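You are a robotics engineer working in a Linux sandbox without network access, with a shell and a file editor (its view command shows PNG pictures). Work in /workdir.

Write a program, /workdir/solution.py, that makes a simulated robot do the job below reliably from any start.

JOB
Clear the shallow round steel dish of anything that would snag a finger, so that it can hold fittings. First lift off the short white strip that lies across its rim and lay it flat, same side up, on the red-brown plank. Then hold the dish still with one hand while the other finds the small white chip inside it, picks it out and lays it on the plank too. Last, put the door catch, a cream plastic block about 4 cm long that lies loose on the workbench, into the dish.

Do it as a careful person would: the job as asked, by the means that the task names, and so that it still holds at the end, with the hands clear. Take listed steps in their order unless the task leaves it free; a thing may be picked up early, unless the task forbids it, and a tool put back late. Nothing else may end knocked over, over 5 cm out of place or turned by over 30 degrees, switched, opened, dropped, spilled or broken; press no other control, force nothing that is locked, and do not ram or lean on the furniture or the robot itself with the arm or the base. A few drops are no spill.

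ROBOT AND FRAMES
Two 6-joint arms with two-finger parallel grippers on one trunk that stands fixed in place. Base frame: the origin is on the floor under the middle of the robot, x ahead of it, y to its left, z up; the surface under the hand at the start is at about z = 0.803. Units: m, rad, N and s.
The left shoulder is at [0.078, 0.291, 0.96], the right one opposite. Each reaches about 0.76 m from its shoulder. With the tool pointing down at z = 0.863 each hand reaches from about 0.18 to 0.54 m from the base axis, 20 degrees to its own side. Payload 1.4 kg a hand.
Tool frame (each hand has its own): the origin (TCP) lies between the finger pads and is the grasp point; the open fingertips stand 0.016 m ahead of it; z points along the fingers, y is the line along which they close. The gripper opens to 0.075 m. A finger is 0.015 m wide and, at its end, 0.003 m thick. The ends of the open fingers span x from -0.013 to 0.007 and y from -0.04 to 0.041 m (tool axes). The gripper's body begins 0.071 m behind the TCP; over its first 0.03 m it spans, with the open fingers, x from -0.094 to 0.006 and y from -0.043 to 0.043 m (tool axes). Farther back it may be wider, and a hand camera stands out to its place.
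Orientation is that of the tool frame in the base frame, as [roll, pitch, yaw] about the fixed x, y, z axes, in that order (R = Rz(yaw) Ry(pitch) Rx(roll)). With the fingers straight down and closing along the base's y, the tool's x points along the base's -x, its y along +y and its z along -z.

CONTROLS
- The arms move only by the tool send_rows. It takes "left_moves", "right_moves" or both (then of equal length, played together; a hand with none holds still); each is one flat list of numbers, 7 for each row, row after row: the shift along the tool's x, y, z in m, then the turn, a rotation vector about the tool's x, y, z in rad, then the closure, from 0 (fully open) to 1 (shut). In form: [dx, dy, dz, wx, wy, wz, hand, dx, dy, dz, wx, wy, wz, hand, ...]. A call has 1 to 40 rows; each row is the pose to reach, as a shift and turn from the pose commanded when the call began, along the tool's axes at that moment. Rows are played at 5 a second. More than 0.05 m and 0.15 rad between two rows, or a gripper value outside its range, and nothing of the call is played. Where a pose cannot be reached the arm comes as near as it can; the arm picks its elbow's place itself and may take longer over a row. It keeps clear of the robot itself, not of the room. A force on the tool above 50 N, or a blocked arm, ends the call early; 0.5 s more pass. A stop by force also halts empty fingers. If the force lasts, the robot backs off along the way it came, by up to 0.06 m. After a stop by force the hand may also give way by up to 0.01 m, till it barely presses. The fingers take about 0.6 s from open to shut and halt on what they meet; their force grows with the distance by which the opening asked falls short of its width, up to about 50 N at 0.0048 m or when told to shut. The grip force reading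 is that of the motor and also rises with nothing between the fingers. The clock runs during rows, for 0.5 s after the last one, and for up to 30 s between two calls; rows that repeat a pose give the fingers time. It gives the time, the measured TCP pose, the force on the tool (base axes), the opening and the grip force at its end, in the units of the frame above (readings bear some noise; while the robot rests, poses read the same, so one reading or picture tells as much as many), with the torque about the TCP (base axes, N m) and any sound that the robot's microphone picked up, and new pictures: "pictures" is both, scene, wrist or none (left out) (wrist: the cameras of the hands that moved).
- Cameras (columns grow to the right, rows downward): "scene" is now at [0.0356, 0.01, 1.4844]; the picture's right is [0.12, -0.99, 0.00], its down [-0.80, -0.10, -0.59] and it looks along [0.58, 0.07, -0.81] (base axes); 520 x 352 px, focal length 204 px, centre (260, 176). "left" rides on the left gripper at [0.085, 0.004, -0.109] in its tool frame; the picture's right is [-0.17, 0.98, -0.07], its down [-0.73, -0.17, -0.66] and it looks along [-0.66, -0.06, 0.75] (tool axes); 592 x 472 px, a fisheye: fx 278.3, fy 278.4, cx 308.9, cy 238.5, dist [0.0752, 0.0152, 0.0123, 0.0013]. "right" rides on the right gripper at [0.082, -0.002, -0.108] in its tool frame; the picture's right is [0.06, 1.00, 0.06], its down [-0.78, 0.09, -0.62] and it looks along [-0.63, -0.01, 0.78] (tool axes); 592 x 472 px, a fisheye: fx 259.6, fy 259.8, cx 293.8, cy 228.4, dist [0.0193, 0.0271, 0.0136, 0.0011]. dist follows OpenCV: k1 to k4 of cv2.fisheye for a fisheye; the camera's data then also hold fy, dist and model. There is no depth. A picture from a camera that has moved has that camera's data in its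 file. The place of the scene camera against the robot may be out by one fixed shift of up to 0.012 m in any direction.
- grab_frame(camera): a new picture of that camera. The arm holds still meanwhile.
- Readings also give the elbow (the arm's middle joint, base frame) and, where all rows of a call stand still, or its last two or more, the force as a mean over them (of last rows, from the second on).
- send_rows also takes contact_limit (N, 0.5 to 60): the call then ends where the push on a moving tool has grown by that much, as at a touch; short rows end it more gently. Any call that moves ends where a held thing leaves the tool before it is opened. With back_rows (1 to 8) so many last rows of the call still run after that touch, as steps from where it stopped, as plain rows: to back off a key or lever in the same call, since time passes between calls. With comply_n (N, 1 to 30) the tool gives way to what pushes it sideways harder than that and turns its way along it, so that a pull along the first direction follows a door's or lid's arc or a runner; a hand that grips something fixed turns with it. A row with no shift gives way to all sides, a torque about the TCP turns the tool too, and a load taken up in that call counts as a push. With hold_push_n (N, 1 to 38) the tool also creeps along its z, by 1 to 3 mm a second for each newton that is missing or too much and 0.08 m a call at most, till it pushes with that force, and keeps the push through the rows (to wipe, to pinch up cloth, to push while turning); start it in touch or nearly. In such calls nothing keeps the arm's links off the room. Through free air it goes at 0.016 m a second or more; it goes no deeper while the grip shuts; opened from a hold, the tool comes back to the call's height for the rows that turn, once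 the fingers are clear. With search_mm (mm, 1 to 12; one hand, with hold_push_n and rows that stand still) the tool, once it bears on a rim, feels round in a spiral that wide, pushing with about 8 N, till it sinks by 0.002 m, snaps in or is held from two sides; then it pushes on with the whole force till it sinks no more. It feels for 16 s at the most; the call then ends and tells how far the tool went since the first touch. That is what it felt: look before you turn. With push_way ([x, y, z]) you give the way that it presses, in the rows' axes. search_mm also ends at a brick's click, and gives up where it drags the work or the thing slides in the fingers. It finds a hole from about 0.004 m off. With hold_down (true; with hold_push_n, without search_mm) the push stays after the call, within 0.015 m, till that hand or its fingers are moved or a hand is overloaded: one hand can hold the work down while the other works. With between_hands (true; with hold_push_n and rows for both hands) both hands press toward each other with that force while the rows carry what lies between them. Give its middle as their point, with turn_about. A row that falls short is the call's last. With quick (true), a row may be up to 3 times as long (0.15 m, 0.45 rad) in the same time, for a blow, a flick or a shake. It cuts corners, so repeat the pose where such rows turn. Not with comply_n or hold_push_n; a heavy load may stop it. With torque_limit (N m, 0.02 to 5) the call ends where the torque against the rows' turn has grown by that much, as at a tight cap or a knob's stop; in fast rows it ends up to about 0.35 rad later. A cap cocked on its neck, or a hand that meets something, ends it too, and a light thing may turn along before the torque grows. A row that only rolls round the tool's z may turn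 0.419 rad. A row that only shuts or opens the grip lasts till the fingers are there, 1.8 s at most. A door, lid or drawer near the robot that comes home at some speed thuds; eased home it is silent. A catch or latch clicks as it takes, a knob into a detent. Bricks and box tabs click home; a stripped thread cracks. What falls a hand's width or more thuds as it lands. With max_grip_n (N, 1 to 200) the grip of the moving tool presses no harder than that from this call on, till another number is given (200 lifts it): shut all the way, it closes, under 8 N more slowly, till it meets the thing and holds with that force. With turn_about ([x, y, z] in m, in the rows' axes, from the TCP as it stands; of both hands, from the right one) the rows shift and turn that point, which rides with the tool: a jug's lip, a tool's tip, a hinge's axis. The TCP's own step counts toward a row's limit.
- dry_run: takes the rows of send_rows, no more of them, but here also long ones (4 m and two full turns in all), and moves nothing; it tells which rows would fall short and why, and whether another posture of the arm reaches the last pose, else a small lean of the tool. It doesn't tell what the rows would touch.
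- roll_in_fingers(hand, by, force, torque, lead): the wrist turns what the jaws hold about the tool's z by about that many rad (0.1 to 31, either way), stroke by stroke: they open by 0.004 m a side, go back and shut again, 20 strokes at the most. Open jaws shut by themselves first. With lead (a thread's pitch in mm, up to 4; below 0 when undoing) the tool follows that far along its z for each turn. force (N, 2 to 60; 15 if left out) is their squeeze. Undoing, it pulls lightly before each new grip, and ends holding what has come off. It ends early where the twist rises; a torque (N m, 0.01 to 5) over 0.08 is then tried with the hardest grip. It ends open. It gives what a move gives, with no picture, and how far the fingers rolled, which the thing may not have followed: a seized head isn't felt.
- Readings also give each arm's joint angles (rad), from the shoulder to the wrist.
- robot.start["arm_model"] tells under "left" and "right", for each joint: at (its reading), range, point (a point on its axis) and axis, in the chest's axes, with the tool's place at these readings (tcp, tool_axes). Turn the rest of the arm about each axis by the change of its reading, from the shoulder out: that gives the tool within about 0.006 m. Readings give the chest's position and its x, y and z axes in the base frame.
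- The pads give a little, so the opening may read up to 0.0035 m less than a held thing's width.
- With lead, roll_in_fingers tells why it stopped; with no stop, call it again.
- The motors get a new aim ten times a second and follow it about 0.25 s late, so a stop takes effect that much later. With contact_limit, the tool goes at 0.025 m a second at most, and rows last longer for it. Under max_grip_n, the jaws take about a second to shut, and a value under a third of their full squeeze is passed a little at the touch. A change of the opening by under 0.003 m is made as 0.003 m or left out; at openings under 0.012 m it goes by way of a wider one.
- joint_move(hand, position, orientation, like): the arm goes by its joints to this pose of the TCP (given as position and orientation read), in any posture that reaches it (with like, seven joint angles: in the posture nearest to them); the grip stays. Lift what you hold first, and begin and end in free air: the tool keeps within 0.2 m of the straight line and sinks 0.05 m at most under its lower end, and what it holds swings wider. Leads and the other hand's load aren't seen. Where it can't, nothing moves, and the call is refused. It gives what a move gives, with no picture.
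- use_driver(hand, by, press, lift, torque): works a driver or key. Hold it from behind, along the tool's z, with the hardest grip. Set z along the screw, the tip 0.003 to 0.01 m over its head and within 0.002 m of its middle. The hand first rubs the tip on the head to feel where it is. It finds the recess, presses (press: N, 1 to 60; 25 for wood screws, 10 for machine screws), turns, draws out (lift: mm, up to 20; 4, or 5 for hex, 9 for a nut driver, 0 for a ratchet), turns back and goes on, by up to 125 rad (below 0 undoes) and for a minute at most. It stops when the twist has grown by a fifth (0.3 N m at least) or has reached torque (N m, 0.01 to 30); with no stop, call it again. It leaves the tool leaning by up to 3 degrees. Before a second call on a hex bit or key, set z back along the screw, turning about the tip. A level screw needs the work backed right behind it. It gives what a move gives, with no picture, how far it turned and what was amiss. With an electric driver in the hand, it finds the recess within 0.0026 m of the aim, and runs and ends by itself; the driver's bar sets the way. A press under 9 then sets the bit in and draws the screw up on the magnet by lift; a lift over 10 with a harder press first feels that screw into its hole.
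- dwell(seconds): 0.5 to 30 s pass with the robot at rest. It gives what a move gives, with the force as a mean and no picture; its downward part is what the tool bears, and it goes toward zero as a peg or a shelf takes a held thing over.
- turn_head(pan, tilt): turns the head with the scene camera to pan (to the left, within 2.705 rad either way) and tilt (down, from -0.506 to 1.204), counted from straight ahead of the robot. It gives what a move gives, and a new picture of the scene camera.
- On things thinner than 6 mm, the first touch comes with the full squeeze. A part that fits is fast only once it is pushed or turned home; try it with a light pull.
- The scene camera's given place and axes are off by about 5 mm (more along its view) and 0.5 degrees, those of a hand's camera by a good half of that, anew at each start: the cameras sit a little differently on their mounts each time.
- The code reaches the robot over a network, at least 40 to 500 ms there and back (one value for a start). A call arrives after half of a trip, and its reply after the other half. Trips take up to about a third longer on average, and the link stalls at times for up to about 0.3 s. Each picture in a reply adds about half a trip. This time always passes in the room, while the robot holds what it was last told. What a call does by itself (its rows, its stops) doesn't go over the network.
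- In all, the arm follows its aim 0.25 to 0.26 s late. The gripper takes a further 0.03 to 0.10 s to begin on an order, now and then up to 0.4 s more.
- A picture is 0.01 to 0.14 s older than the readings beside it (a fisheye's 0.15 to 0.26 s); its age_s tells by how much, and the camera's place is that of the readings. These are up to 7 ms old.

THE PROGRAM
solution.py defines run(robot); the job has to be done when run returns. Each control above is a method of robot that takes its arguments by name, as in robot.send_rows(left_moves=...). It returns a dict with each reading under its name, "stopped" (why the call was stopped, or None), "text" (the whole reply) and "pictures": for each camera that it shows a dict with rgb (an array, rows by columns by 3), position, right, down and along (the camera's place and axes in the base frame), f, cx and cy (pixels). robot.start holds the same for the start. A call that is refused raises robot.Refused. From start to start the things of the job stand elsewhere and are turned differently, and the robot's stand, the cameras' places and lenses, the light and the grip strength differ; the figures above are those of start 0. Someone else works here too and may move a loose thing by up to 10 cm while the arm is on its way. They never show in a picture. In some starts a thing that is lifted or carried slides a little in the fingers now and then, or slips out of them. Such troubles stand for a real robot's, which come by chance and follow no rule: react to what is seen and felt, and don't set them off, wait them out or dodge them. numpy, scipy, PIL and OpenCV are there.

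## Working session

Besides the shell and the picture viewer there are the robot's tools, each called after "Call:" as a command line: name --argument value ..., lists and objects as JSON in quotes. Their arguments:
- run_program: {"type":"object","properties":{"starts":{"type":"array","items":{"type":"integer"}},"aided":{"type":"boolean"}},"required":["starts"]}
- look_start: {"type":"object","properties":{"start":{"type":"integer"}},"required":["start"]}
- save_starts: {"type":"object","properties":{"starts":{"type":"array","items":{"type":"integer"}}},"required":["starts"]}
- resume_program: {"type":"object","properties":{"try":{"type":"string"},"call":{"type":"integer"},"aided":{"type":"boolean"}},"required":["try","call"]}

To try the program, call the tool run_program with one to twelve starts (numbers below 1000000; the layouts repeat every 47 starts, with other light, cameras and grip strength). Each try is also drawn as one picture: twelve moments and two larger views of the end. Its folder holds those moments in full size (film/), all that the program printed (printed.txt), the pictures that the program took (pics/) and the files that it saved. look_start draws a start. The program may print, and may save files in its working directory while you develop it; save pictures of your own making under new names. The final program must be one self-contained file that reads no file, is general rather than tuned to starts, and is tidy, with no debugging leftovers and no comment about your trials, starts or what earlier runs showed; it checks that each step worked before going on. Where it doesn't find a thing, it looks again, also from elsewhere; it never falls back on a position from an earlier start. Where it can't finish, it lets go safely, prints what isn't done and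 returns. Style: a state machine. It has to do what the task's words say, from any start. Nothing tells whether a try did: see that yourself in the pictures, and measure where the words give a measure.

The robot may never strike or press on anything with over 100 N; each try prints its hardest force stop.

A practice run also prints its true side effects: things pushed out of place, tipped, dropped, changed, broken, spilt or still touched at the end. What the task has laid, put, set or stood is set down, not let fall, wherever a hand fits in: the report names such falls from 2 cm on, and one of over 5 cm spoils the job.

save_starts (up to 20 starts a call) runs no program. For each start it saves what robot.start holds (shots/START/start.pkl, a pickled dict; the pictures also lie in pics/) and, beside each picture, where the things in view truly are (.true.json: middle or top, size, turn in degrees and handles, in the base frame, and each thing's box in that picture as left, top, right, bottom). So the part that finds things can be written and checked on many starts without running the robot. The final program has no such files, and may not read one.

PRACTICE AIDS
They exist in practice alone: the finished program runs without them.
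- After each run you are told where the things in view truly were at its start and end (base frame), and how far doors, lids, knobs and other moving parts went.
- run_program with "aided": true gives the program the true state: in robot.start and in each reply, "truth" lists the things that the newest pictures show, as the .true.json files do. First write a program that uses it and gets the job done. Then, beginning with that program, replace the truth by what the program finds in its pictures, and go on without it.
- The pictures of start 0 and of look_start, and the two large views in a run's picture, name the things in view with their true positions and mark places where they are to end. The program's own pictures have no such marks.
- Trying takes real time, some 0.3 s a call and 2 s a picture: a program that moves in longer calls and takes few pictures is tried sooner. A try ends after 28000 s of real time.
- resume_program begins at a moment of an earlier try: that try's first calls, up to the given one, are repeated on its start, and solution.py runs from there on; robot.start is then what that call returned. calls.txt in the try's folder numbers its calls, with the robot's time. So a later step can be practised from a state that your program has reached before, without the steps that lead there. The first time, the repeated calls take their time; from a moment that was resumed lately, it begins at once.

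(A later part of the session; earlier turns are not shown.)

```bash
cd /workdir && ls && wc -l parts/*.py dev/hooks.py && cat dev/build.sh
```

```text
dev
parts
pics
runs
shots
solution.py
start0
view
  313 parts/10_geometry.py
  260 parts/20_calibration.py
  251 parts/30_things.py
  232 parts/40_motion.py
  161 parts/50_planning.py
  112 parts/60_finding.py
  239 parts/70_job.py
   86 dev/hooks.py
 1654 total
#!/bin/sh
# build.sh [final] : writes solution.py (with the development hooks unless "final")
cd /workdir
if [ "$1" = final ]; then cat parts/*.py > solution.py; else cat parts/*.py dev/hooks.py $@ > solution.py; fi
python -c "import ast;ast.parse(open('solution.py').read())" && wc -l solution.py
```

```bash
cd /workdir && cat parts/10_geometry.py parts/20_calibration.py; ls parts
```

```text
"""Clear the steel dish (strip, then chip, onto the plank) and put the door catch into it.

The arms' readings are some degrees off, so the program first calibrates them against the
stains of the bench top and goes on doing so with every picture.  Things are found by fitting
their outlines to the pictures, and grasps are chosen among the poses that the arm reaches with
the hand clear of all else.  A state machine (Job) runs the steps and checks each of them.
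"""
import copy
import itertools
from collections import Counter, namedtuple

import cv2
import numpy as np
from scipy import sparse
from scipy.spatial.transform import Rotation

HANDS = ("left", "right")
SIDE = {"left": 1.0, "right": -1.0}
UP = np.array([0.0, 0.0, 1.0])
DEG = np.pi / 180
FULL_OPENING = 0.075


# ---------------------------------------------------------------- geometry

def turn(vector):
    return cv2.Rodrigues(np.asarray(vector, float))[0]


def turn_vector(matrix):
    return Rotation.from_matrix(matrix).as_rotvec()


def nearest_rotation(matrix):
    u, _, vt = np.linalg.svd(np.asarray(matrix, float))
    return u @ vt


def length_of(vectors):
    return np.sqrt(np.einsum("...i,...i", vectors, vectors))


def unit(vectors):
    return vectors / (length_of(vectors)[..., None] + 1e-12)


def heading(yaw):
    return np.stack([np.cos(yaw), np.sin(yaw), np.zeros_like(yaw)], -1)


def angle_about(axis, start, end):
    level = np.sum(start * end, -1) - (start @ axis) * (end @ axis)
    return np.arctan2(np.cross(start, end) @ axis, level)


def combinations(*ranges):
    """Every combination of the given values, as one array for each."""
    return [values.ravel() for values in np.meshgrid(*ranges, indexing="ij")]


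def degrees(first, last, step):
    return np.arange(first, last + step / 2, step) * DEG


def wrap(angle, period=2 * np.pi):
    return (angle + period / 2) % period - period / 2


def at_height(xy, z):
    xy = np.asarray(xy, float)[..., :2]
    return np.concatenate([xy, np.full(xy.shape[:-1] + (1,), z)], -1)


def flat_distance(a, b):
    return float(np.hypot(a[0] - b[0], a[1] - b[1]))


def tool_axes(yaw, tilt=0.0, lean=0.0):
    """Fingers down, their tips swung ahead by tilt and to the left by lean, all turned by yaw."""
    angles = np.stack(np.broadcast_arrays(yaw, lean, -np.asarray(tilt)), -1)
    return Rotation.from_euler("ZXY", angles).as_matrix() * [-1, 1, -1]


def tool_angles(axes):
    yaw, lean, back = Rotation.from_matrix(axes * [-1, 1, -1]).as_euler("ZXY")
    return np.array([yaw, -back, lean])


class Kinematics:
    """One arm as a chain of six joints."""

    USED = [0, 1, 3, 4, 5, 6]
    LINK_MASS = np.array([0.0, 1.2, 0.85, 0.46, 0.35, 0.7])

    def __init__(self, start, hand):
        model = start["arm_model"][hand]
        chest, axes = np.array(start["chest position"]), np.array(start["chest axes"])
        self.zero = np.array(model["at"])[self.USED]
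        self.low, self.high = np.array(model["range"])[self.USED].T
        self.points = np.array(model["point"])[self.USED] @ axes + chest
        self.axes = unit(np.array(model["axis"])[self.USED] @ axes)
        self.tcp = np.array(model["tcp"]) @ axes + chest
        self.tool = nearest_rotation((np.array(model["tool_axes"]) @ axes).T)
        straight_elbow = self.zero[2] - angle_about(self.axes[1], *np.diff(self.points[1:4], axis=0))
        self.low[2] = max(self.low[2], straight_elbow + 0.1)

    def chain(self, q):
        """Tool position and axes, and a point on and the direction of each joint's axis."""
        rot, shift = np.eye(3), np.zeros(3)
        points, axes = np.empty((6, 3)), np.empty((6, 3))
        for i in range(6):
            points[i], axes[i] = rot @ self.points[i] + shift, rot @ self.axes[i]
            rot = rot @ turn(self.axes[i] * (q[i] - self.zero[i]))
            shift = points[i] - rot @ self.points[i]
        return rot @ self.tcp + shift, rot @ self.tool, points, axes

    def pose(self, q):
        return self.chain(q)[:2]

    def gravity_torque(self, q):
        tcp, tool, points, axes = self.chain(q)
        middles = np.vstack([(points[:-1] + points[1:]) / 2, tcp + tool @ [-0.04, 0, -0.09]])
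        lever = middles[None] - points[:, None]
        moment = lever[..., 0] * axes[:, 1:2] - lever[..., 1] * axes[:, 0:1]
        return 9.81 * np.triu(moment) @ self.LINK_MASS

    def bearing_to(self, point):
        return np.arctan2(point[1] - self.points[0, 1], point[0] - self.points[0, 0])

    def inverse(self, positions, tools):
        """Joint angles for many poses at once; one that is too far is drawn in at its own height."""
        base, shoulder, elbow, hinge, on_swivel, on_roll = self.points
        vertical, across, _, _, swivel, roll = self.axes
        wrist = on_roll + roll * ((on_swivel - on_roll) @ roll)
        turned = Rotation.from_matrix(tools @ self.tool.T)
        wrists = positions + turned.apply(wrist - self.tcp) - base
        swing = angle_about(vertical, wrist - base, wrists)
        back = Rotation.from_rotvec(-np.outer(swing, vertical))
        turned = back * turned
        rolls = turned.apply(roll)
        pitch = angle_about(across, roll, rolls)
        swivel_now = angle_about(swivel, across, roll)
        swivelled = np.sign(swivel_now) * np.arccos(np.clip(rolls @ across, -1, 1)) - swivel_now
        rolled = angle_about(roll, turned.inv().apply(across), across)
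        span = (back.apply(wrists) + base - shoulder
                + Rotation.from_rotvec(np.outer(pitch, across)).apply(hinge - wrist))
        upper, fore = elbow - shoulder, hinge - elbow
        cosine = (np.sum(span ** 2, -1) - upper @ upper - fore @ fore) / 2
        cosine /= np.linalg.norm(upper) * np.linalg.norm(fore)
        bent = np.arccos(np.clip(cosine, -1, 1)) - angle_about(across, upper, fore)
        bent = np.maximum(bent, self.low[2] + 0.16 - self.zero[2])
        reach = upper + Rotation.from_rotvec(np.outer(bent, across)).apply(fore)
        level = np.sqrt(np.maximum(length_of(reach) ** 2 - span[:, 2] ** 2, 0))
        raised = angle_about(across, reach, unit(at_height(span, 0)) * level[:, None] + span * UP)
        return wrap(self.zero + np.stack([swing, raised, bent, pitch - raised - bent, swivelled, rolled], -1))

    def correction(self, q, position, tool, damping):
        """The small change of the joints that brings the tool toward a pose close by."""
        tcp, axes_now, points, axes = self.chain(q)
        error = np.append(position - tcp, 0.2 * turn_vector(tool @ axes_now.T))
        jacobian = np.vstack([np.cross(axes, tcp - points).T, 0.2 * axes.T])
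        return np.linalg.solve(jacobian.T @ jacobian + damping * np.eye(6), jacobian.T @ error)

    def read(self, reply, hand):
        """The motors' angles; the pose reading is finer than theirs, so it polishes them."""
        tool = Rotation.from_euler("xyz", reply[hand + "_orientation"]).as_matrix()
        q = np.array(reply[hand + "_joint angles"])[self.USED]
        return q + self.correction(q, np.array(reply[hand + "_position"]), tool, 0.001)


# Sections of a finger in the tool frame: z, back x, front x, thickness.
FINGER = np.array([(0.016, -0.005, 0.002, 0.003), (0.010, -0.012, 0.004, 0.004),
                   (0.000, -0.019, 0.006, 0.0055), (-0.010, -0.025, 0.006, 0.0075),
                   (-0.020, -0.033, 0.006, 0.0105), (-0.040, -0.055, 0.006, 0.019),
                   (-0.055, -0.092, 0.006, 0.024), (-0.075, -0.094, 0.006, 0.024)])
TIP_CORNERS = np.array([(0.0065, 0, 0.0172), (-0.004, 0, 0.0172)])
# Boxes in the tool frame: the fingers' ends and roots, the body, the wrist, the camera on its bar.
HAND_BOXES = np.array([[(-0.035, -0.02, -0.02), (0.007, 0.02, 0.017)],
                       [(-0.094, -0.03, -0.07), (0.007, 0.03, -0.02)],
                       [(-0.094, -0.045, -0.1), (0.006, 0.045, -0.068)],
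                       [(-0.08, -0.035, -0.27), (-0.01, 0.035, -0.09)],
                       [(0.0, -0.02, -0.15), (0.115, 0.02, -0.1)]])


def hand_parts(opening):
    """Corner points (tool frame) of the convex parts of a hand: fingers, body, wrist."""
    fingers = [[(x, side * (opening / 2 + y), z) for z, back, front, thick in FINGER
                for x in (back, front) for y in (0, thick)] for side in (-1, 1)]
    body = list(itertools.product((-0.094, 0.006), (-0.045, 0.045), (-0.068, -0.1)))
    wrist = list(itertools.product((-0.08, -0.01), (-0.035, 0.035), (-0.09, -0.27)))
    return [np.array(part) for part in fingers + [body, wrist]]


def hand_points(opening):
    """Points on a hand in the tool frame, for one opening or many, and which belong to the fingers."""
    heights = 0.017 - 0.09 * np.linspace(0, 1, 16) ** 1.5
    sections = zip(heights, *(np.interp(-heights, -FINGER[:, 0], FINGER[:, k]) for k in (1, 3)))
    finger = np.array([(x, y, z) for z, back, thick in sections
                       for x, y in ((back, thick), (0.0065, thick), (0.0065, 0))])
    boxes = [np.stack(combinations(*np.linspace(low, high, 3).T), -1) for low, high in HAND_BOXES[2:4]]
    camera = np.stack(combinations((-0.016, 0.016), (-0.016, 0, 0.016), (-0.032, -0.016, 0)), -1)
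    camera = camera @ turn([0, -41 * DEG, 0]).T + (0.084, 0, -0.109)
    points = np.vstack([finger, finger * [1, -1, 1], *boxes, camera])
    spread = np.zeros_like(points)
    spread[:2 * len(finger), 1] = np.repeat([0.5, -0.5], len(finger))
    return points + np.multiply.outer(opening, spread), spread[:, 1] != 0


def tip_drop(tools):
    """How far the fingertips reach below the tool's origin."""
    return -np.min(tools[..., 2, :] @ TIP_CORNERS.T, -1)


def hand_drop(tools, opening):
    """How far any part of the hand reaches below the tool's origin."""
    return -np.min(tools[..., 2, :] @ hand_points(opening)[0].T, -1)


class View:
    """A picture with its lens and the camera's pose, which the calibration keeps up to date."""

    def __init__(self, name, picture):
        self.name = name
        self.rgb = np.ascontiguousarray(picture["rgb"])
        self.given_position = np.array(picture["position"], float)
        self.given_axes = nearest_rotation(
            np.transpose([picture["right"], picture["down"], picture["along"]]))
        self.position, self.axes = self.given_position, self.given_axes
        self.focal = np.array([picture["f"], picture.get("fy", picture["f"])])
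        self.centre = np.array([picture["cx"], picture["cy"]])
        self.fisheye = np.array(picture["dist"]) if picture.get("model") == "fisheye" else None
        self.logs = np.log(cv2.GaussianBlur(self.rgb.astype(np.float32), (0, 0), 0.6) + 10)
        self.free = self.field()
        self.joints = self.load = self.play = self.opening = self.tool_pose = None

    def field(self):
        """1 where the picture shows something: all but its border and a fisheye's black corners."""
        dark = (cv2.blur(self.rgb.max(2), (3, 3)) < 8).astype(np.uint8)
        labels = cv2.connectedComponents(dark)[1]
        corners = np.isin(labels, labels[[0, 0, -1, -1], [0, -1, 0, -1]]) & (dark > 0)
        return cv2.erode((~corners).astype(np.uint8), np.ones((7, 7), np.uint8), borderValue=0)

    def hide(self, corners, margin):
        """Mark the picture of a convex body as showing nothing of the bench."""
        corners = ((corners[:, None] + corners[None]) / 2).reshape(-1, 3)
        corners = corners[unit(corners - self.position) @ self.axes[:, 2] > 0.05]
        if len(corners) > 2:
            hull = cv2.convexHull(np.round(self.project(corners)).astype(np.int32))
            cv2.fillConvexPoly(self.free, hull, 0)
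            cv2.polylines(self.free, [hull], True, 0, 2 * margin)

    def bend(self, angle):
        return angle * np.polyval(np.append(self.fisheye[::-1], 1.0), angle * angle)

    def project(self, points):
        local = (np.asarray(points) - self.position) @ self.axes
        if self.fisheye is None:
            return local[..., :2] / np.maximum(local[..., 2:], 1e-3) * self.focal + self.centre
        off_axis = np.hypot(local[..., 0], local[..., 1]) + 1e-12
        gain = self.bend(np.arctan2(off_axis, local[..., 2])) / off_axis
        return local[..., :2] * gain[..., None] * self.focal + self.centre

    def bearing(self, pixels):
        """Unit rays in the camera's own axes."""
        flat = (np.asarray(pixels, float) - self.centre) / self.focal
        radius = np.linalg.norm(flat, axis=-1, keepdims=True) + 1e-12
        if self.fisheye is None:
            angle = np.arctan(radius)
        else:
            table = np.linspace(0, 1.7, 600)
            angle = np.interp(radius, self.bend(table), table)
        return np.concatenate([flat * np.sin(angle) / radius, np.cos(angle)], -1)

    def sees(self, points):
        return sample(self.free, self.project(points), cv2.INTER_NEAREST) > 0

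    def pixel_size(self, point):
        return np.linalg.norm(point - self.position) / self.focal[0]


def sample(image, pixels, method=cv2.INTER_LINEAR):
    """The image's values at pixels given in an array of any shape."""
    shape = pixels.shape[:-1]
    flat = np.clip(pixels, -9, 9000).astype(np.float32).reshape(-1, 2)
    padded = np.resize(flat, (len(flat) // 256 + 1, 256, 2))
    values = cv2.remap(image, padded, None, method, borderMode=cv2.BORDER_REPLICATE)
    return values.reshape((-1,) + image.shape[2:])[:len(flat)].reshape(shape + image.shape[2:])


def blur(image, sigma):
    return cv2.GaussianBlur(image, (0, 0), sigma)


class Grid:
    """A level raster on which pictures are drawn as from straight above: rows along x, columns along y."""

    def __init__(self, low, high, step):
        self.low, self.step = np.array(low[:2], float), step
        self.xy = np.stack(np.meshgrid(np.arange(low[0], high[0], step),
                                       np.arange(low[1], high[1], step), indexing="ij"), -1)

    def draw(self, view, z):
        """The logarithms of red, green and blue, and where they are valid."""
        pixels = view.project(at_height(self.xy, z))
        return sample(view.logs, pixels), sample(view.free, pixels, cv2.INTER_NEAREST) > 0

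    def place(self, cells):
        return self.low + np.asarray(cells) * self.step

    def cell(self, xy):
        return (np.asarray(xy)[..., :2] - self.low) / self.step


# ------------------------------------------------------------- calibration

# The outline of a finger's end as its own camera sees it: x, y beyond the opening, z.
FINGER_OUTLINE = np.array([(-27, 0.8, -10), (-21, 0.8, 0), (-15, 0.8, 10), (-5, 0.8, 17), (4, 1.3, 17),
                           (6, 4.1, 15), (6, 5.0, 10), (6, 6.6, 0), (6, 8.6, -10)]) / 1000


def find_fingertip(views, side):
    """A point of one finger (tool frame) and the ray on which the hand's camera shows it."""
    view = views[-1]
    outline = (FINGER_OUTLINE + [0, view.opening / 2, 0]) * [1, side, 1]
    position, tool = view.tool_pose
    corners = view.project(outline @ tool.T + position)
    length = np.append(0, np.cumsum(np.linalg.norm(np.diff(corners, axis=0), axis=1)))
    along = np.linspace(0, length[-1], 50)
    line = np.stack([np.interp(along, length, corners[:, k]) for k in (0, 1)], -1)
    outward = unit(np.gradient(line, axis=0))[:, ::-1] * [1, -1]
    outward *= np.sign(np.sum(outward * (line - line.mean(0))))
    reds = [blur(v.rgb[..., 0].astype(np.float32), 0.7) for v in views]
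    shift = np.zeros(2)
    for reach, step in ((30, 1.0), (1.5, 0.15)):
        offsets = np.arange(-reach, reach + step / 2, step)
        shifts = shift + np.array(list(itertools.product(offsets, offsets)))
        at, score = line + shifts[:, None], 0
        for red in reds:
            outside, inside = sample(red, at + 1.2 * outward), sample(red, at - 1.2 * outward)
            if step >= 1:
                score = score + np.clip(np.log((outside + 15) / (inside + 15)), -0.25, 0.25).mean(1)
            else:
                score = score + np.sqrt(np.maximum(outside - inside, 0)).mean(1)
        shift = shifts[np.argmax(score)]
    anchor = outline[2:7].mean(0)
    return anchor, view.bearing(view.project(tool @ anchor + position) + shift)


class Texture:
    """The fine pattern of the bare bench top, as one view shows it."""

    GRID = Grid((0.18, -0.6), (0.82, 0.55), 0.0015)
    HALF_PATCH = 12

    def __init__(self, view, z):
        self.z, self.position, self.axes = z, view.position, view.axes
        logs, valid = self.GRID.draw(view, z)
        height = max(view.position[2] - z, 0.001)
        squared = np.sum((self.GRID.xy - view.position[:2]) ** 2, -1) + height ** 2
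        valid &= squared / height / view.focal[0] < 0.007
        if valid.any():
            tint = blur(-np.diff(logs, axis=-1), 2.5)
            valid &= np.all(np.abs(tint - np.median(tint[valid], 0)) < (0.13, 0.25), -1)
        grey = logs[..., :2].mean(-1)
        self.pattern = blur(grey, 1.2) - blur(grey, 6)
        size = 2 * self.HALF_PATCH + 9
        self.valid = cv2.erode(valid.astype(np.uint8), np.ones((size, size), np.uint8), borderValue=0)
        spots = cv2.goodFeaturesToTrack(np.clip(self.pattern, -0.1, 0.1), 160, 0.003, 14,
                                        mask=self.valid, blockSize=9)
        self.spots = np.zeros((0, 2), int) if spots is None else spots[:, 0, ::-1].astype(int)

    def fits(self, view, z):
        moved = np.linalg.norm(view.position - self.position) + abs(z - self.z)
        return moved + 0.25 * np.linalg.norm(view.axes - self.axes) < 0.003

    def shared_spots(self, other):
        return self.spots[other.valid[tuple(self.spots.T)] > 0]

    def rays(self, cells):
        return unit(at_height(self.GRID.place(cells), self.z) - self.position) @ self.axes

    def match(self, other, reach):
        """Rays, in each camera's axes, to the spots that both textures show; or None."""
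        half, wide = self.HALF_PATCH, self.HALF_PATCH + reach
        padded, pairs = np.pad(other.pattern, wide), []
        for row, col in self.shared_spots(other)[:70]:
            fit = cv2.matchTemplate(padded[row:row + 2 * wide + 1, col:col + 2 * wide + 1],
                                    self.pattern[row - half:row + half + 1, col - half:col + half + 1],
                                    cv2.TM_CCOEFF_NORMED)
            i, j = np.unravel_index(fit.argmax(), fit.shape)
            if fit[i, j] < 0.7 or min(i, j) == 0 or max(i, j) == 2 * reach:
                continue
            top = fit[i - 1:i + 2, j - 1:j + 2]
            slope = np.array([top[2, 1] - top[0, 1], top[1, 2] - top[1, 0]]) / 2
            skew = (top[0, 0] + top[2, 2] - top[0, 2] - top[2, 0]) / 4
            bow = np.array([[top[0, 1] + top[2, 1] - 2 * top[1, 1], skew],
                            [skew, top[1, 0] + top[1, 2] - 2 * top[1, 1]]])
            if np.linalg.eigvalsh(bow)[1] < -0.02:
                offset = np.array([i, j]) - reach - np.linalg.solve(bow, slope)
                pairs.append((row, col, row + offset[0], col + offset[1]))
        if len(pairs) < 7:
            return None
        pairs = np.array(pairs)
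        agree = cv2.findHomography(pairs[:, :2].copy(), pairs[:, 2:].copy(), cv2.RANSAC, 1.2)[1]
        pairs = pairs[agree.ravel() > 0]
        return (self.rays(pairs[:, :2]), other.rays(pairs[:, 2:])) if len(pairs) >= 7 else None


class Calibration:
    """Least squares for the bench's height and the errors of the joints and the cameras' mounts."""

    SCENE = slice(1, 7)
    FIRST = {"left": 7, "right": 23}
    SHARED = 39
    # For each arm: six joint offsets, four joints' give under their load, the camera's shift and turn.
    FLEXING = [0, 1, 3, 4]
    ARM_MEAN = np.r_[np.array([0, -0.2, 0, 1.4, 0, 0, -0.07, 0.045, 0.6, 0.6]) * DEG, np.zeros(6)]
    ARM_SPREAD = np.r_[np.array([0.9, 0.4, 0.4, 1.8, 1.8, 2.2, 0.04, 0.03, 0.25, 0.5]) * DEG,
                       [0.004] * 3, [0.3 * DEG] * 3]
    PLAY = np.array([0.06, 0.05, 0.05, 0.12, 0.3, 0.2]) * DEG

    def __init__(self, start):
        self.arms = {hand: Kinematics(start, hand) for hand in HANDS}
        self.mean = np.r_[0.8, np.zeros(6), self.ARM_MEAN, self.ARM_MEAN]
        self.spread = np.r_[0.008, [0.008] * 3, [0.5 * DEG] * 3, self.ARM_SPREAD, self.ARM_SPREAD]
        self.values = self.mean.copy()
        self.mounts = {}
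        for hand in HANDS:
            view = View(hand, start["pictures"][hand])
            tool = Rotation.from_euler("xyz", start[hand + "_orientation"]).as_matrix()
            self.mounts[hand] = (tool.T @ (view.position - start[hand + "_position"]), tool.T @ view.axes)
        self.views, self.textures, self.matches, self.fingertips = [], {}, {}, {}

    @property
    def bench_z(self):
        return self.values[0]

    def of_arm(self, hand):
        return self.values[self.FIRST[hand]:self.FIRST[hand] + 16]

    def joint_error(self, hand, load):
        """What has to be added to the motors' angles to get the true ones."""
        error = self.of_arm(hand)[:6].copy()
        error[self.FLEXING] += self.of_arm(hand)[6:10] * load[self.FLEXING]
        return error

    def mount(self, hand):
        """The hand camera's position and axes in the tool frame."""
        position, axes = self.mounts[hand]
        return position + self.of_arm(hand)[10:13], turn(self.of_arm(hand)[13:]) @ axes

    def place(self, view, play=0.0):
        """Set the view's pose.  Returns how it shifts and turns with the shared values and its own."""
        shared = np.zeros((6, self.SHARED))
        if view.name == "scene":
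            view.position = view.given_position + self.values[self.SCENE][:3]
            view.axes = turn(self.values[self.SCENE][3:]) @ view.given_axes
            shared[:, self.SCENE] = np.eye(6)
            return shared, np.zeros((6, 6))
        joints = view.joints + self.joint_error(view.name, view.load) + play
        tcp, tool, points, axes = self.arms[view.name].chain(joints)
        offset, mounted = self.mount(view.name)
        view.position, view.axes = tcp + tool @ offset, tool @ mounted
        view.tool_pose, view.play = (tcp, tool), play
        by_joint = np.vstack([np.cross(axes, view.position - points).T, axes.T])
        first = self.FIRST[view.name]
        shared[:, first:first + 16] = np.hstack(
            [by_joint, (by_joint * view.load)[:, self.FLEXING], np.kron(np.eye(2), tool)])
        return shared, by_joint

    def texture(self, index):
        view = self.views[index]
        if index not in self.textures or not self.textures[index].fits(view, self.bench_z):
            self.textures[index] = Texture(view, self.bench_z)
        return self.textures[index]

    def add(self, view):
        """Take a view into the calibration.  Returns the number of spots that tie it to others."""
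        self.views.append(view)
        self.values, self.mean = np.r_[self.values, np.zeros(6)], np.r_[self.mean, np.zeros(6)]
        self.spread = np.r_[self.spread, self.PLAY]
        index = len(self.views) - 1
        if self.ties(view.name) < 300:
            self.tie(index, 22)
        return self.tie(index, 6)

    def ties(self, name):
        return sum(len(rays[0]) for pair, rays in self.matches.items() if self.views[pair[0]].name == name)

    def tie(self, index, reach):
        own = self.texture(index)
        others = sorted((k for k in self.textures if k != index and (k, index) not in self.matches),
                        key=lambda k: (self.views[k].name != "scene", -len(own.shared_spots(self.textures[k]))))
        self.matches = {pair: rays for pair, rays in self.matches.items() if pair[0] != index}
        count = 0
        for other in others[:5]:
            rays = own.match(self.texture(other), reach)
            if rays is not None:
                self.matches[index, other] = rays
                count += len(rays[0])
        self.solve((30, 10, 4, 2, 2) if reach > 10 else (6, 2, 2))
        return count

    def see_fingers(self, hand):
        views = [v for v in self.views if v.name == hand and v.opening > FULL_OPENING - 0.001][-6:]
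        for _ in range(2):
            self.fingertips[hand] = [find_fingertip(views, side) for side in (-1, 1)]
            self.solve((20, 4, 2))

    def spot_misfit(self, origin, ray, other_origin, other_ray, z, weight):
        """How far two rays to one spot land apart, as an angle, so that no scale is favoured."""
        def landing(start, way):
            return start[:, :2] + way[:, :2] * (z - start[:, 2:]) / way[:, 2:]
        gap = landing(origin, ray) - landing(other_origin, other_ray)
        return np.einsum("nij,nj->ni", weight, gap) / (origin[:, 2:] + other_origin[:, 2:] - 2 * z)

    def spot_equations(self):
        """The spots' misfits, and their slopes by each view's shift and turn and by the bench's height."""
        z, origins, rays, indices = self.bench_z, [], [], []
        scatter = np.eye(2) * 0.0002 ** 2
        for end in (0, 1):
            index = np.concatenate([np.full(len(r[0]), pair[end]) for pair, r in self.matches.items()])
            ray = np.vstack([r[end] @ self.views[pair[end]].axes.T for pair, r in self.matches.items()])
            origin = np.array([view.position for view in self.views])[index]
            across, slant = 0.001 * (origin[:, 2] - z) / ray[:, 2], ray[:, :2] / ray[:, 2:]
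            scatter = scatter + across[:, None, None] ** 2 * (np.eye(2) + slant[:, None] * slant[:, :, None])
            indices.append(index), rays.append(ray), origins.append(origin)
        heights = origins[0][:, 2] + origins[1][:, 2] - 2 * z
        weight = np.linalg.inv(np.linalg.cholesky(scatter)) * heights[:, None, None]
        state = [origins[0], rays[0], origins[1], rays[1], z]
        misfit, tiny = self.spot_misfit(*state, weight), 1e-6
        changes = [(4, tiny, np.full(len(misfit), 6 * len(self.views)))]
        for end, (k, axis) in itertools.product((0, 1), enumerate(np.eye(3) * tiny)):
            changes.append((2 * end, axis, 6 * indices[end] + k))
            changes.append((2 * end + 1, np.cross(axis, rays[end]), 6 * indices[end] + 3 + k))
        slopes = [(self.spot_misfit(*state[:k], state[k] + change, *state[k + 1:], weight) - misfit).ravel()
                  for k, change, _ in changes]
        columns = np.concatenate([np.repeat(column, 2) for _, _, column in changes])
        rows = np.tile(np.arange(misfit.size), len(changes))
        return misfit.ravel(), sparse.csr_matrix((np.concatenate(slopes) / tiny, (rows, columns)),
                                                 (misfit.size, 6 * len(self.views) + 1))

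    def place_all(self):
        """Set every view's pose.  Returns the slopes of the poses and the bench's height by the values."""
        slopes = np.zeros((6 * len(self.views) + 1, len(self.values)))
        slopes[-1, 0] = 1
        for k, view in enumerate(self.views):
            rows, own = slice(6 * k, 6 * k + 6), slice(self.SHARED + 6 * k, self.SHARED + 6 * k + 6)
            slopes[rows, :self.SHARED], slopes[rows, own] = self.place(view, self.values[own])
        return slopes

    def solve(self, tolerances):
        for tolerance in tolerances:
            chain = self.place_all()
            normal, pull = np.diag(self.spread ** -2), (self.values - self.mean) / self.spread ** 2
            if self.matches:
                misfit, slopes = self.spot_equations()
                weighted = sparse.diags(0.3 / (1 + (misfit / tolerance) ** 2)) @ slopes
                normal += chain.T @ ((slopes.T @ weighted) @ chain)
                pull += chain.T @ (weighted.T @ misfit)
            for hand, tips in self.fingertips.items():
                position, axes = self.mount(hand)
                part = slice(self.FIRST[hand] + 10, self.FIRST[hand] + 16)
                for point, seen in tips:
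                    way, seen = unit(point - position), axes @ seen
                    by_shift = (np.eye(3) - np.outer(way, way)) / np.linalg.norm(point - position)
                    slopes = np.hstack([by_shift, np.cross(np.eye(3), seen).T]) / 0.002
                    normal[part, part] += slopes.T @ slopes
                    pull[part] += slopes.T @ (seen - way) / 0.002
            self.values = self.values - np.linalg.solve(normal, pull)
        self.place_all()


10_geometry.py
20_calibration.py
30_things.py
40_motion.py
50_planning.py
60_finding.py
70_job.py
```

```bash
cd /workdir && cat parts/30_things.py
```

```text
# ------------------------------------------------------------------ things

class Thing:
    """Something on the bench, found by the step in one colour cue along its outline.

    foot is the height of its underside's middle above the bench, and slope the rise along its
    length; cue weighs the logarithms of red, green and blue; contrast is the step that counts
    in full; slack is how far off a searched outline may be.
    """

    def __init__(self, name, size, cue, contrast, slack):
        self.name, self.usual, self.size = name, np.array(size), np.array(size)
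        self.cue, self.contrast, self.slack = np.array(cue, np.float32), contrast, slack
        self.xy, self.yaw, self.foot, self.slope, self.inside = None, 0.0, 0.0, 0.0, None

    def at(self, xy, yaw=None, foot=None, inside=None, slope=0.0):
        moved = copy.copy(self)
        moved.xy, moved.inside, moved.slope = np.array(xy[:2], float), inside, slope
        moved.yaw = self.yaw if yaw is None else yaw
        moved.foot = self.foot if foot is None else foot
        return moved

    @property
    def top(self):
        return self.foot + self.size[2]

    @property
    def is_long(self):
        return self.size[0] > 4 * self.size[1]

    def local(self, points):
        """Level coordinates along and across the thing."""
        return (points[..., :2] - self.xy) @ turn([0, 0, self.yaw])[:2, :2]


class Block(Thing):
    PER_SIDE = 10

    def yaws(self):
        period = np.pi / 2 if self.usual[0] == self.usual[1] else np.pi
        return np.linspace(0, period, int(period * self.size[0] / 2 / self.slack) + 1, endpoint=False)

    def outline(self, camera=None):
        """Points (z above the bench), outward normals, and the normals' share in length and width.

        They lie round the top; with a camera, at the foot of the sides that face it.
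        """
        along = np.tile(np.linspace(-0.75, 0.75, self.PER_SIDE), 4)[:, None]
        normals = np.repeat([(1.0, 0), (0, 1), (-1, 0), (0, -1)], self.PER_SIDE, 0)
        axes = turn([0, 0, self.yaw])[:2, :2]
        points = (normals + along * normals[:, ::-1]) * self.size[:2] / 2 @ axes.T + self.xy
        points, outward = at_height(points, self.top), at_height(normals @ axes.T, 0.0)
        if camera is not None and self.size[2] > 0.01:
            points[np.sum((camera - points) * outward, -1) > 0, 2] = self.foot
        points[:, 2] += self.slope * self.local(points)[:, 0]
        return points, outward, np.abs(normals)

    def outline_height(self):
        return self.top if self.size[2] < 0.01 else self.top - self.size[2] / 2

    def resize(self, change):
        self.size = self.size + np.append(change, 0)

    def distance(self, points):
        """Distance from points (z above the bench) to the block."""
        beyond = np.concatenate([np.abs(self.local(points)) - self.size[:2] / 2,
                                 points[..., 2:] - self.top], -1)
        return np.linalg.norm(np.maximum(beyond, 0), axis=-1) + np.minimum(beyond.max(-1), 0)

    def margin(self, points):
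        """How far inside the block's outline points lie."""
        return np.min(self.size[:2] / 2 - np.abs(self.local(points)), -1)

    def body(self):
        """Points on the long edges (z above the bench)."""
        local = np.stack(combinations(np.linspace(-0.5, 0.5, 7), (-0.5, 0.5), (0, 1)), -1) * self.size
        return local @ turn([0, 0, self.yaw]).T + at_height(self.xy, self.foot)


class Dish(Thing):
    FLOOR = 0.004
    FLOOR_SHARE = 0.69
    SLANT = 30 * DEG

    @property
    def radius(self):
        return self.size[0] / 2

    def yaws(self):
        return [0.0]

    def outline(self, camera=None):
        outward = heading(np.linspace(0, 2 * np.pi, 48, endpoint=False))
        return at_height(self.xy, self.top) + outward * self.radius, outward, np.tile([1.0, 0], (48, 1))

    def outline_height(self):
        return self.top

    def resize(self, change):
        self.size = self.size * (1 + change[0] / self.size[0])

    def distance(self, points):
        """Distance from points (z above the bench) to the dish's wall."""
        foot = np.array([self.FLOOR_SHARE * self.radius, self.foot + 0.002])
        wall = np.array([self.radius - 0.0015, self.top - 0.0015]) - foot
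        offset = np.stack([np.linalg.norm(points[..., :2] - self.xy, axis=-1), points[..., 2]], -1) - foot
        along = np.clip(offset @ wall / (wall @ wall), 0, 1)
        return np.linalg.norm(offset - along[..., None] * wall, axis=-1) - 0.0015

    def margin(self, points):
        return self.radius - np.linalg.norm(points[..., :2] - self.xy, axis=-1)


PLANK = Block("plank", (0.372, 0.093, 0.0177), (1, -1, 0), 0.08, 0.006)
STRIP = Block("strip", (0.176, 0.020, 0.006), (0, 0, 1), 0.15, 0.004)
CHIP = Block("chip", (0.018, 0.018, 0.003), (0.1, 0.4, 0.5), 0.10, 0.0012)
CATCH = Block("door catch", (0.040, 0.019, 0.022), (-0.6, 0, 1), 0.25, 0.005)
DISH = Dish("dish", (0.130, 0.130, 0.036), (-1, 0, 1), 0.20, 0.005)


class Bench(dict):
    """The things by name, as they were last seen."""

    def ground(self, points):
        """The height of the dish, the plank or the bare bench under points."""
        dish, plank = self[DISH.name], self[PLANK.name]
        wall = (1 - dish.FLOOR_SHARE) * dish.radius
        on_dish = np.interp(dish.margin(points), (0, 0.004, wall), (dish.top, dish.top, dish.FLOOR), left=0)
        return np.where(plank.margin(points) > 0, plank.top, on_dish)

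    def rested(self, thing):
        """The thing as it rests on what lies under it."""
        if thing.name in (DISH.name, PLANK.name):
            return thing
        if thing.is_long:
            reach = np.linspace(0.002, thing.size[0] / 2, 40)
            ahead, behind = (self.ground(thing.xy + np.outer(way * reach, heading(thing.yaw)[:2])) for way in (1, -1))
            slopes = (ahead[:, None] - behind) / (reach[:, None] + reach)
            feet = behind + slopes * reach
            return thing.at(thing.xy, foot=feet.max(), slope=slopes.flat[feet.argmax()])
        dish = self[DISH.name]
        if dish.margin(thing.xy) > 0.01:
            return thing.at(thing.xy, foot=dish.FLOOR, inside=dish)
        plank = self[PLANK.name]
        return thing.at(thing.xy, foot=plank.top if plank.margin(thing.xy) > 0 else 0.0)


def search(thing, views, bench_z, low, high, count=3):
    """The likeliest places of a thing between two corners, best first."""
    step = thing.slack / 1.5
    border = int((thing.size[0] * 0.71 + thing.slack) / step) + 2
    grid = Grid(np.subtract(low, border * step), np.add(high, border * step), step)
    rows, cols = np.array(grid.xy.shape[:2]) - 2 * border
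    layers = []
    for view in views:
        logs, valid = grid.draw(view, bench_z + thing.outline_height())
        layers.append((blur(logs @ thing.cue, 0.7) / thing.contrast, valid))
    best, best_yaw = np.full((rows, cols), -np.inf), np.zeros((rows, cols))
    for yaw in thing.yaws():
        points, outward, _ = thing.at((0, 0), yaw).outline()
        score = np.zeros((rows, cols), np.float32)
        for point, normal in zip(points[:, :2], outward[:, :2] * thing.slack):
            inner, outer = [np.s_[r:r + rows, c:c + cols] for r, c in
                            np.round(np.array([point - normal, point + normal]) / step).astype(int) + border]
            for cue, valid in layers:
                score += np.clip(cue[inner] - cue[outer], -0.5, 1.5) * (valid[inner] & valid[outer])
        best_yaw[score > best] = yaw
        best = np.maximum(best, score)
    found = []
    for _ in range(count):
        cell = np.array(np.unravel_index(best.argmax(), best.shape))
        found.append(thing.at(grid.place(cell + border), best_yaw[tuple(cell)], inside=thing.inside))
        cv2.circle(best, cell[::-1].tolist(), int(0.7 * thing.size[1] / step), -1e9, -1)
    return found


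def edge_steps(thing, view, bench_z, reach):
    """For each outline point: where along its normal the cue steps down, how much, and if it is seen.

    A side that faces the camera may be lit or dark, so its upper and its lower edge are both tried.
    """
    camera = view.position - bench_z * UP
    offsets, edges = np.linspace(-reach, reach, 21), []
    for points, outward, _ in (thing.outline(), thing.outline(camera)):
        rays = points - camera
        length = length_of(rays)
        grain = length / view.focal[0] / np.sqrt(1.001 - (np.sum(rays * outward, 1) / length) ** 2)
        half = np.clip(1.2 * grain, 0.4 * thing.slack, 0.3 * thing.size[1])[:, None]
        inner, outer = [points[:, None] + bench_z * UP + (offsets + sign * half)[..., None] * outward[:, None]
                        for sign in (-1, 1)]
        steps = (sample(view.logs, view.project(inner)) - sample(view.logs, view.project(outer))) @ thing.cue
        seen = view.sees(inner[:, 10]) & view.sees(outer[:, 10]) & (grain < 0.35 * thing.size[1])
        seen &= rays[:, 2] < -0.15 * length
        if thing.inside is not None:
            over_rim = points + rays * ((thing.inside.top - points[:, 2]) / rays[:, 2])[:, None]
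            seen &= thing.inside.margin(over_rim) > 0.004
        pick = np.argmax(steps * np.exp(-0.5 * (offsets / reach) ** 2), 1)
        edges.append(np.array([offsets[pick], steps[np.arange(len(pick)), pick], seen, grain]))
    offset, step, seen, grain = np.where(edges[0][1] > edges[1][1], *edges)
    return offset, np.clip(step / thing.contrast, 0, 1), seen > 0, grain


def fit(thing, views, bench_z):
    """Move and size a thing so that its outline lies on the edges in the views."""
    thing = copy.copy(thing)
    for reach in np.array([2.5, 2, 1.5, 1, 0.7]) * thing.slack:
        slopes, gaps, weights = [], [], []
        for view in views:
            offset, strength, seen, grain = edge_steps(thing, view, bench_z, reach)
            points, outward, share = thing.outline()
            spin = np.cross(points - at_height(thing.xy, 0), outward)[:, 2]
            slopes.append(np.column_stack([outward[:, :2], spin, share / 2]))
            gaps.append(offset)
            weights.append(seen * strength ** 2 / (grain ** 2 + 0.0007 ** 2))
        slopes, gaps, weights = np.vstack(slopes), np.concatenate(gaps), np.concatenate(weights)
        stiffness = np.r_[0.004, 0.004, 0.008 / thing.size[0], 0.025 * thing.usual[:2]] ** -2
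        usual = np.r_[0, 0, 0, thing.usual[:2] - thing.size[:2]]
        change = np.zeros(5)
        for tolerance in (2 * reach, 0.5 * reach, 0.25 * reach):
            weighted = slopes.T * weights / (1 + ((gaps - slopes @ change) / tolerance) ** 2) ** 2
            change = np.linalg.solve(weighted @ slopes + np.diag(stiffness), weighted @ gaps + stiffness * usual)
        thing.xy, thing.yaw = thing.xy + change[:2], thing.yaw + change[2]
        thing.resize(change[3:])
    return thing


def agreement(thing, views, bench_z):
    """How well the views bear out the outline (0 to 1), its worst quarter counting most; the share seen."""
    total, count = 0.0, 0
    for view in views:
        _, strength, seen, _ = edge_steps(thing, view, bench_z, 0.6 * thing.slack)
        total, count = total + strength ** 2 * seen, count + seen
    quarters = [part.sum() / number.sum() for part, number in zip(total.reshape(4, -1), count.reshape(4, -1))
                if number.sum() >= 3]
    if not quarters:
        return 0.0, 0.0
    odd_size = max(np.abs(thing.size / thing.usual - 1).max() - 0.12, 0)
    return (np.mean(quarters) + min(quarters)) / 2 - 2 * odd_size, float(np.mean(count > 0))


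def rate(guess, views, bench_z):
    """The merit (0 to 1) of a guess once it is fitted, and the fitted thing."""
    fitted = fit(guess, views, bench_z)
    quality, seen = agreement(fitted, views, bench_z)
    return quality * min(1.0, seen / 0.7), fitted


def candidates(thing, views, bench_z, low, high, count):
    return [rate(guess, views, bench_z) for guess in search(thing, views, bench_z, low, high, count)]
```

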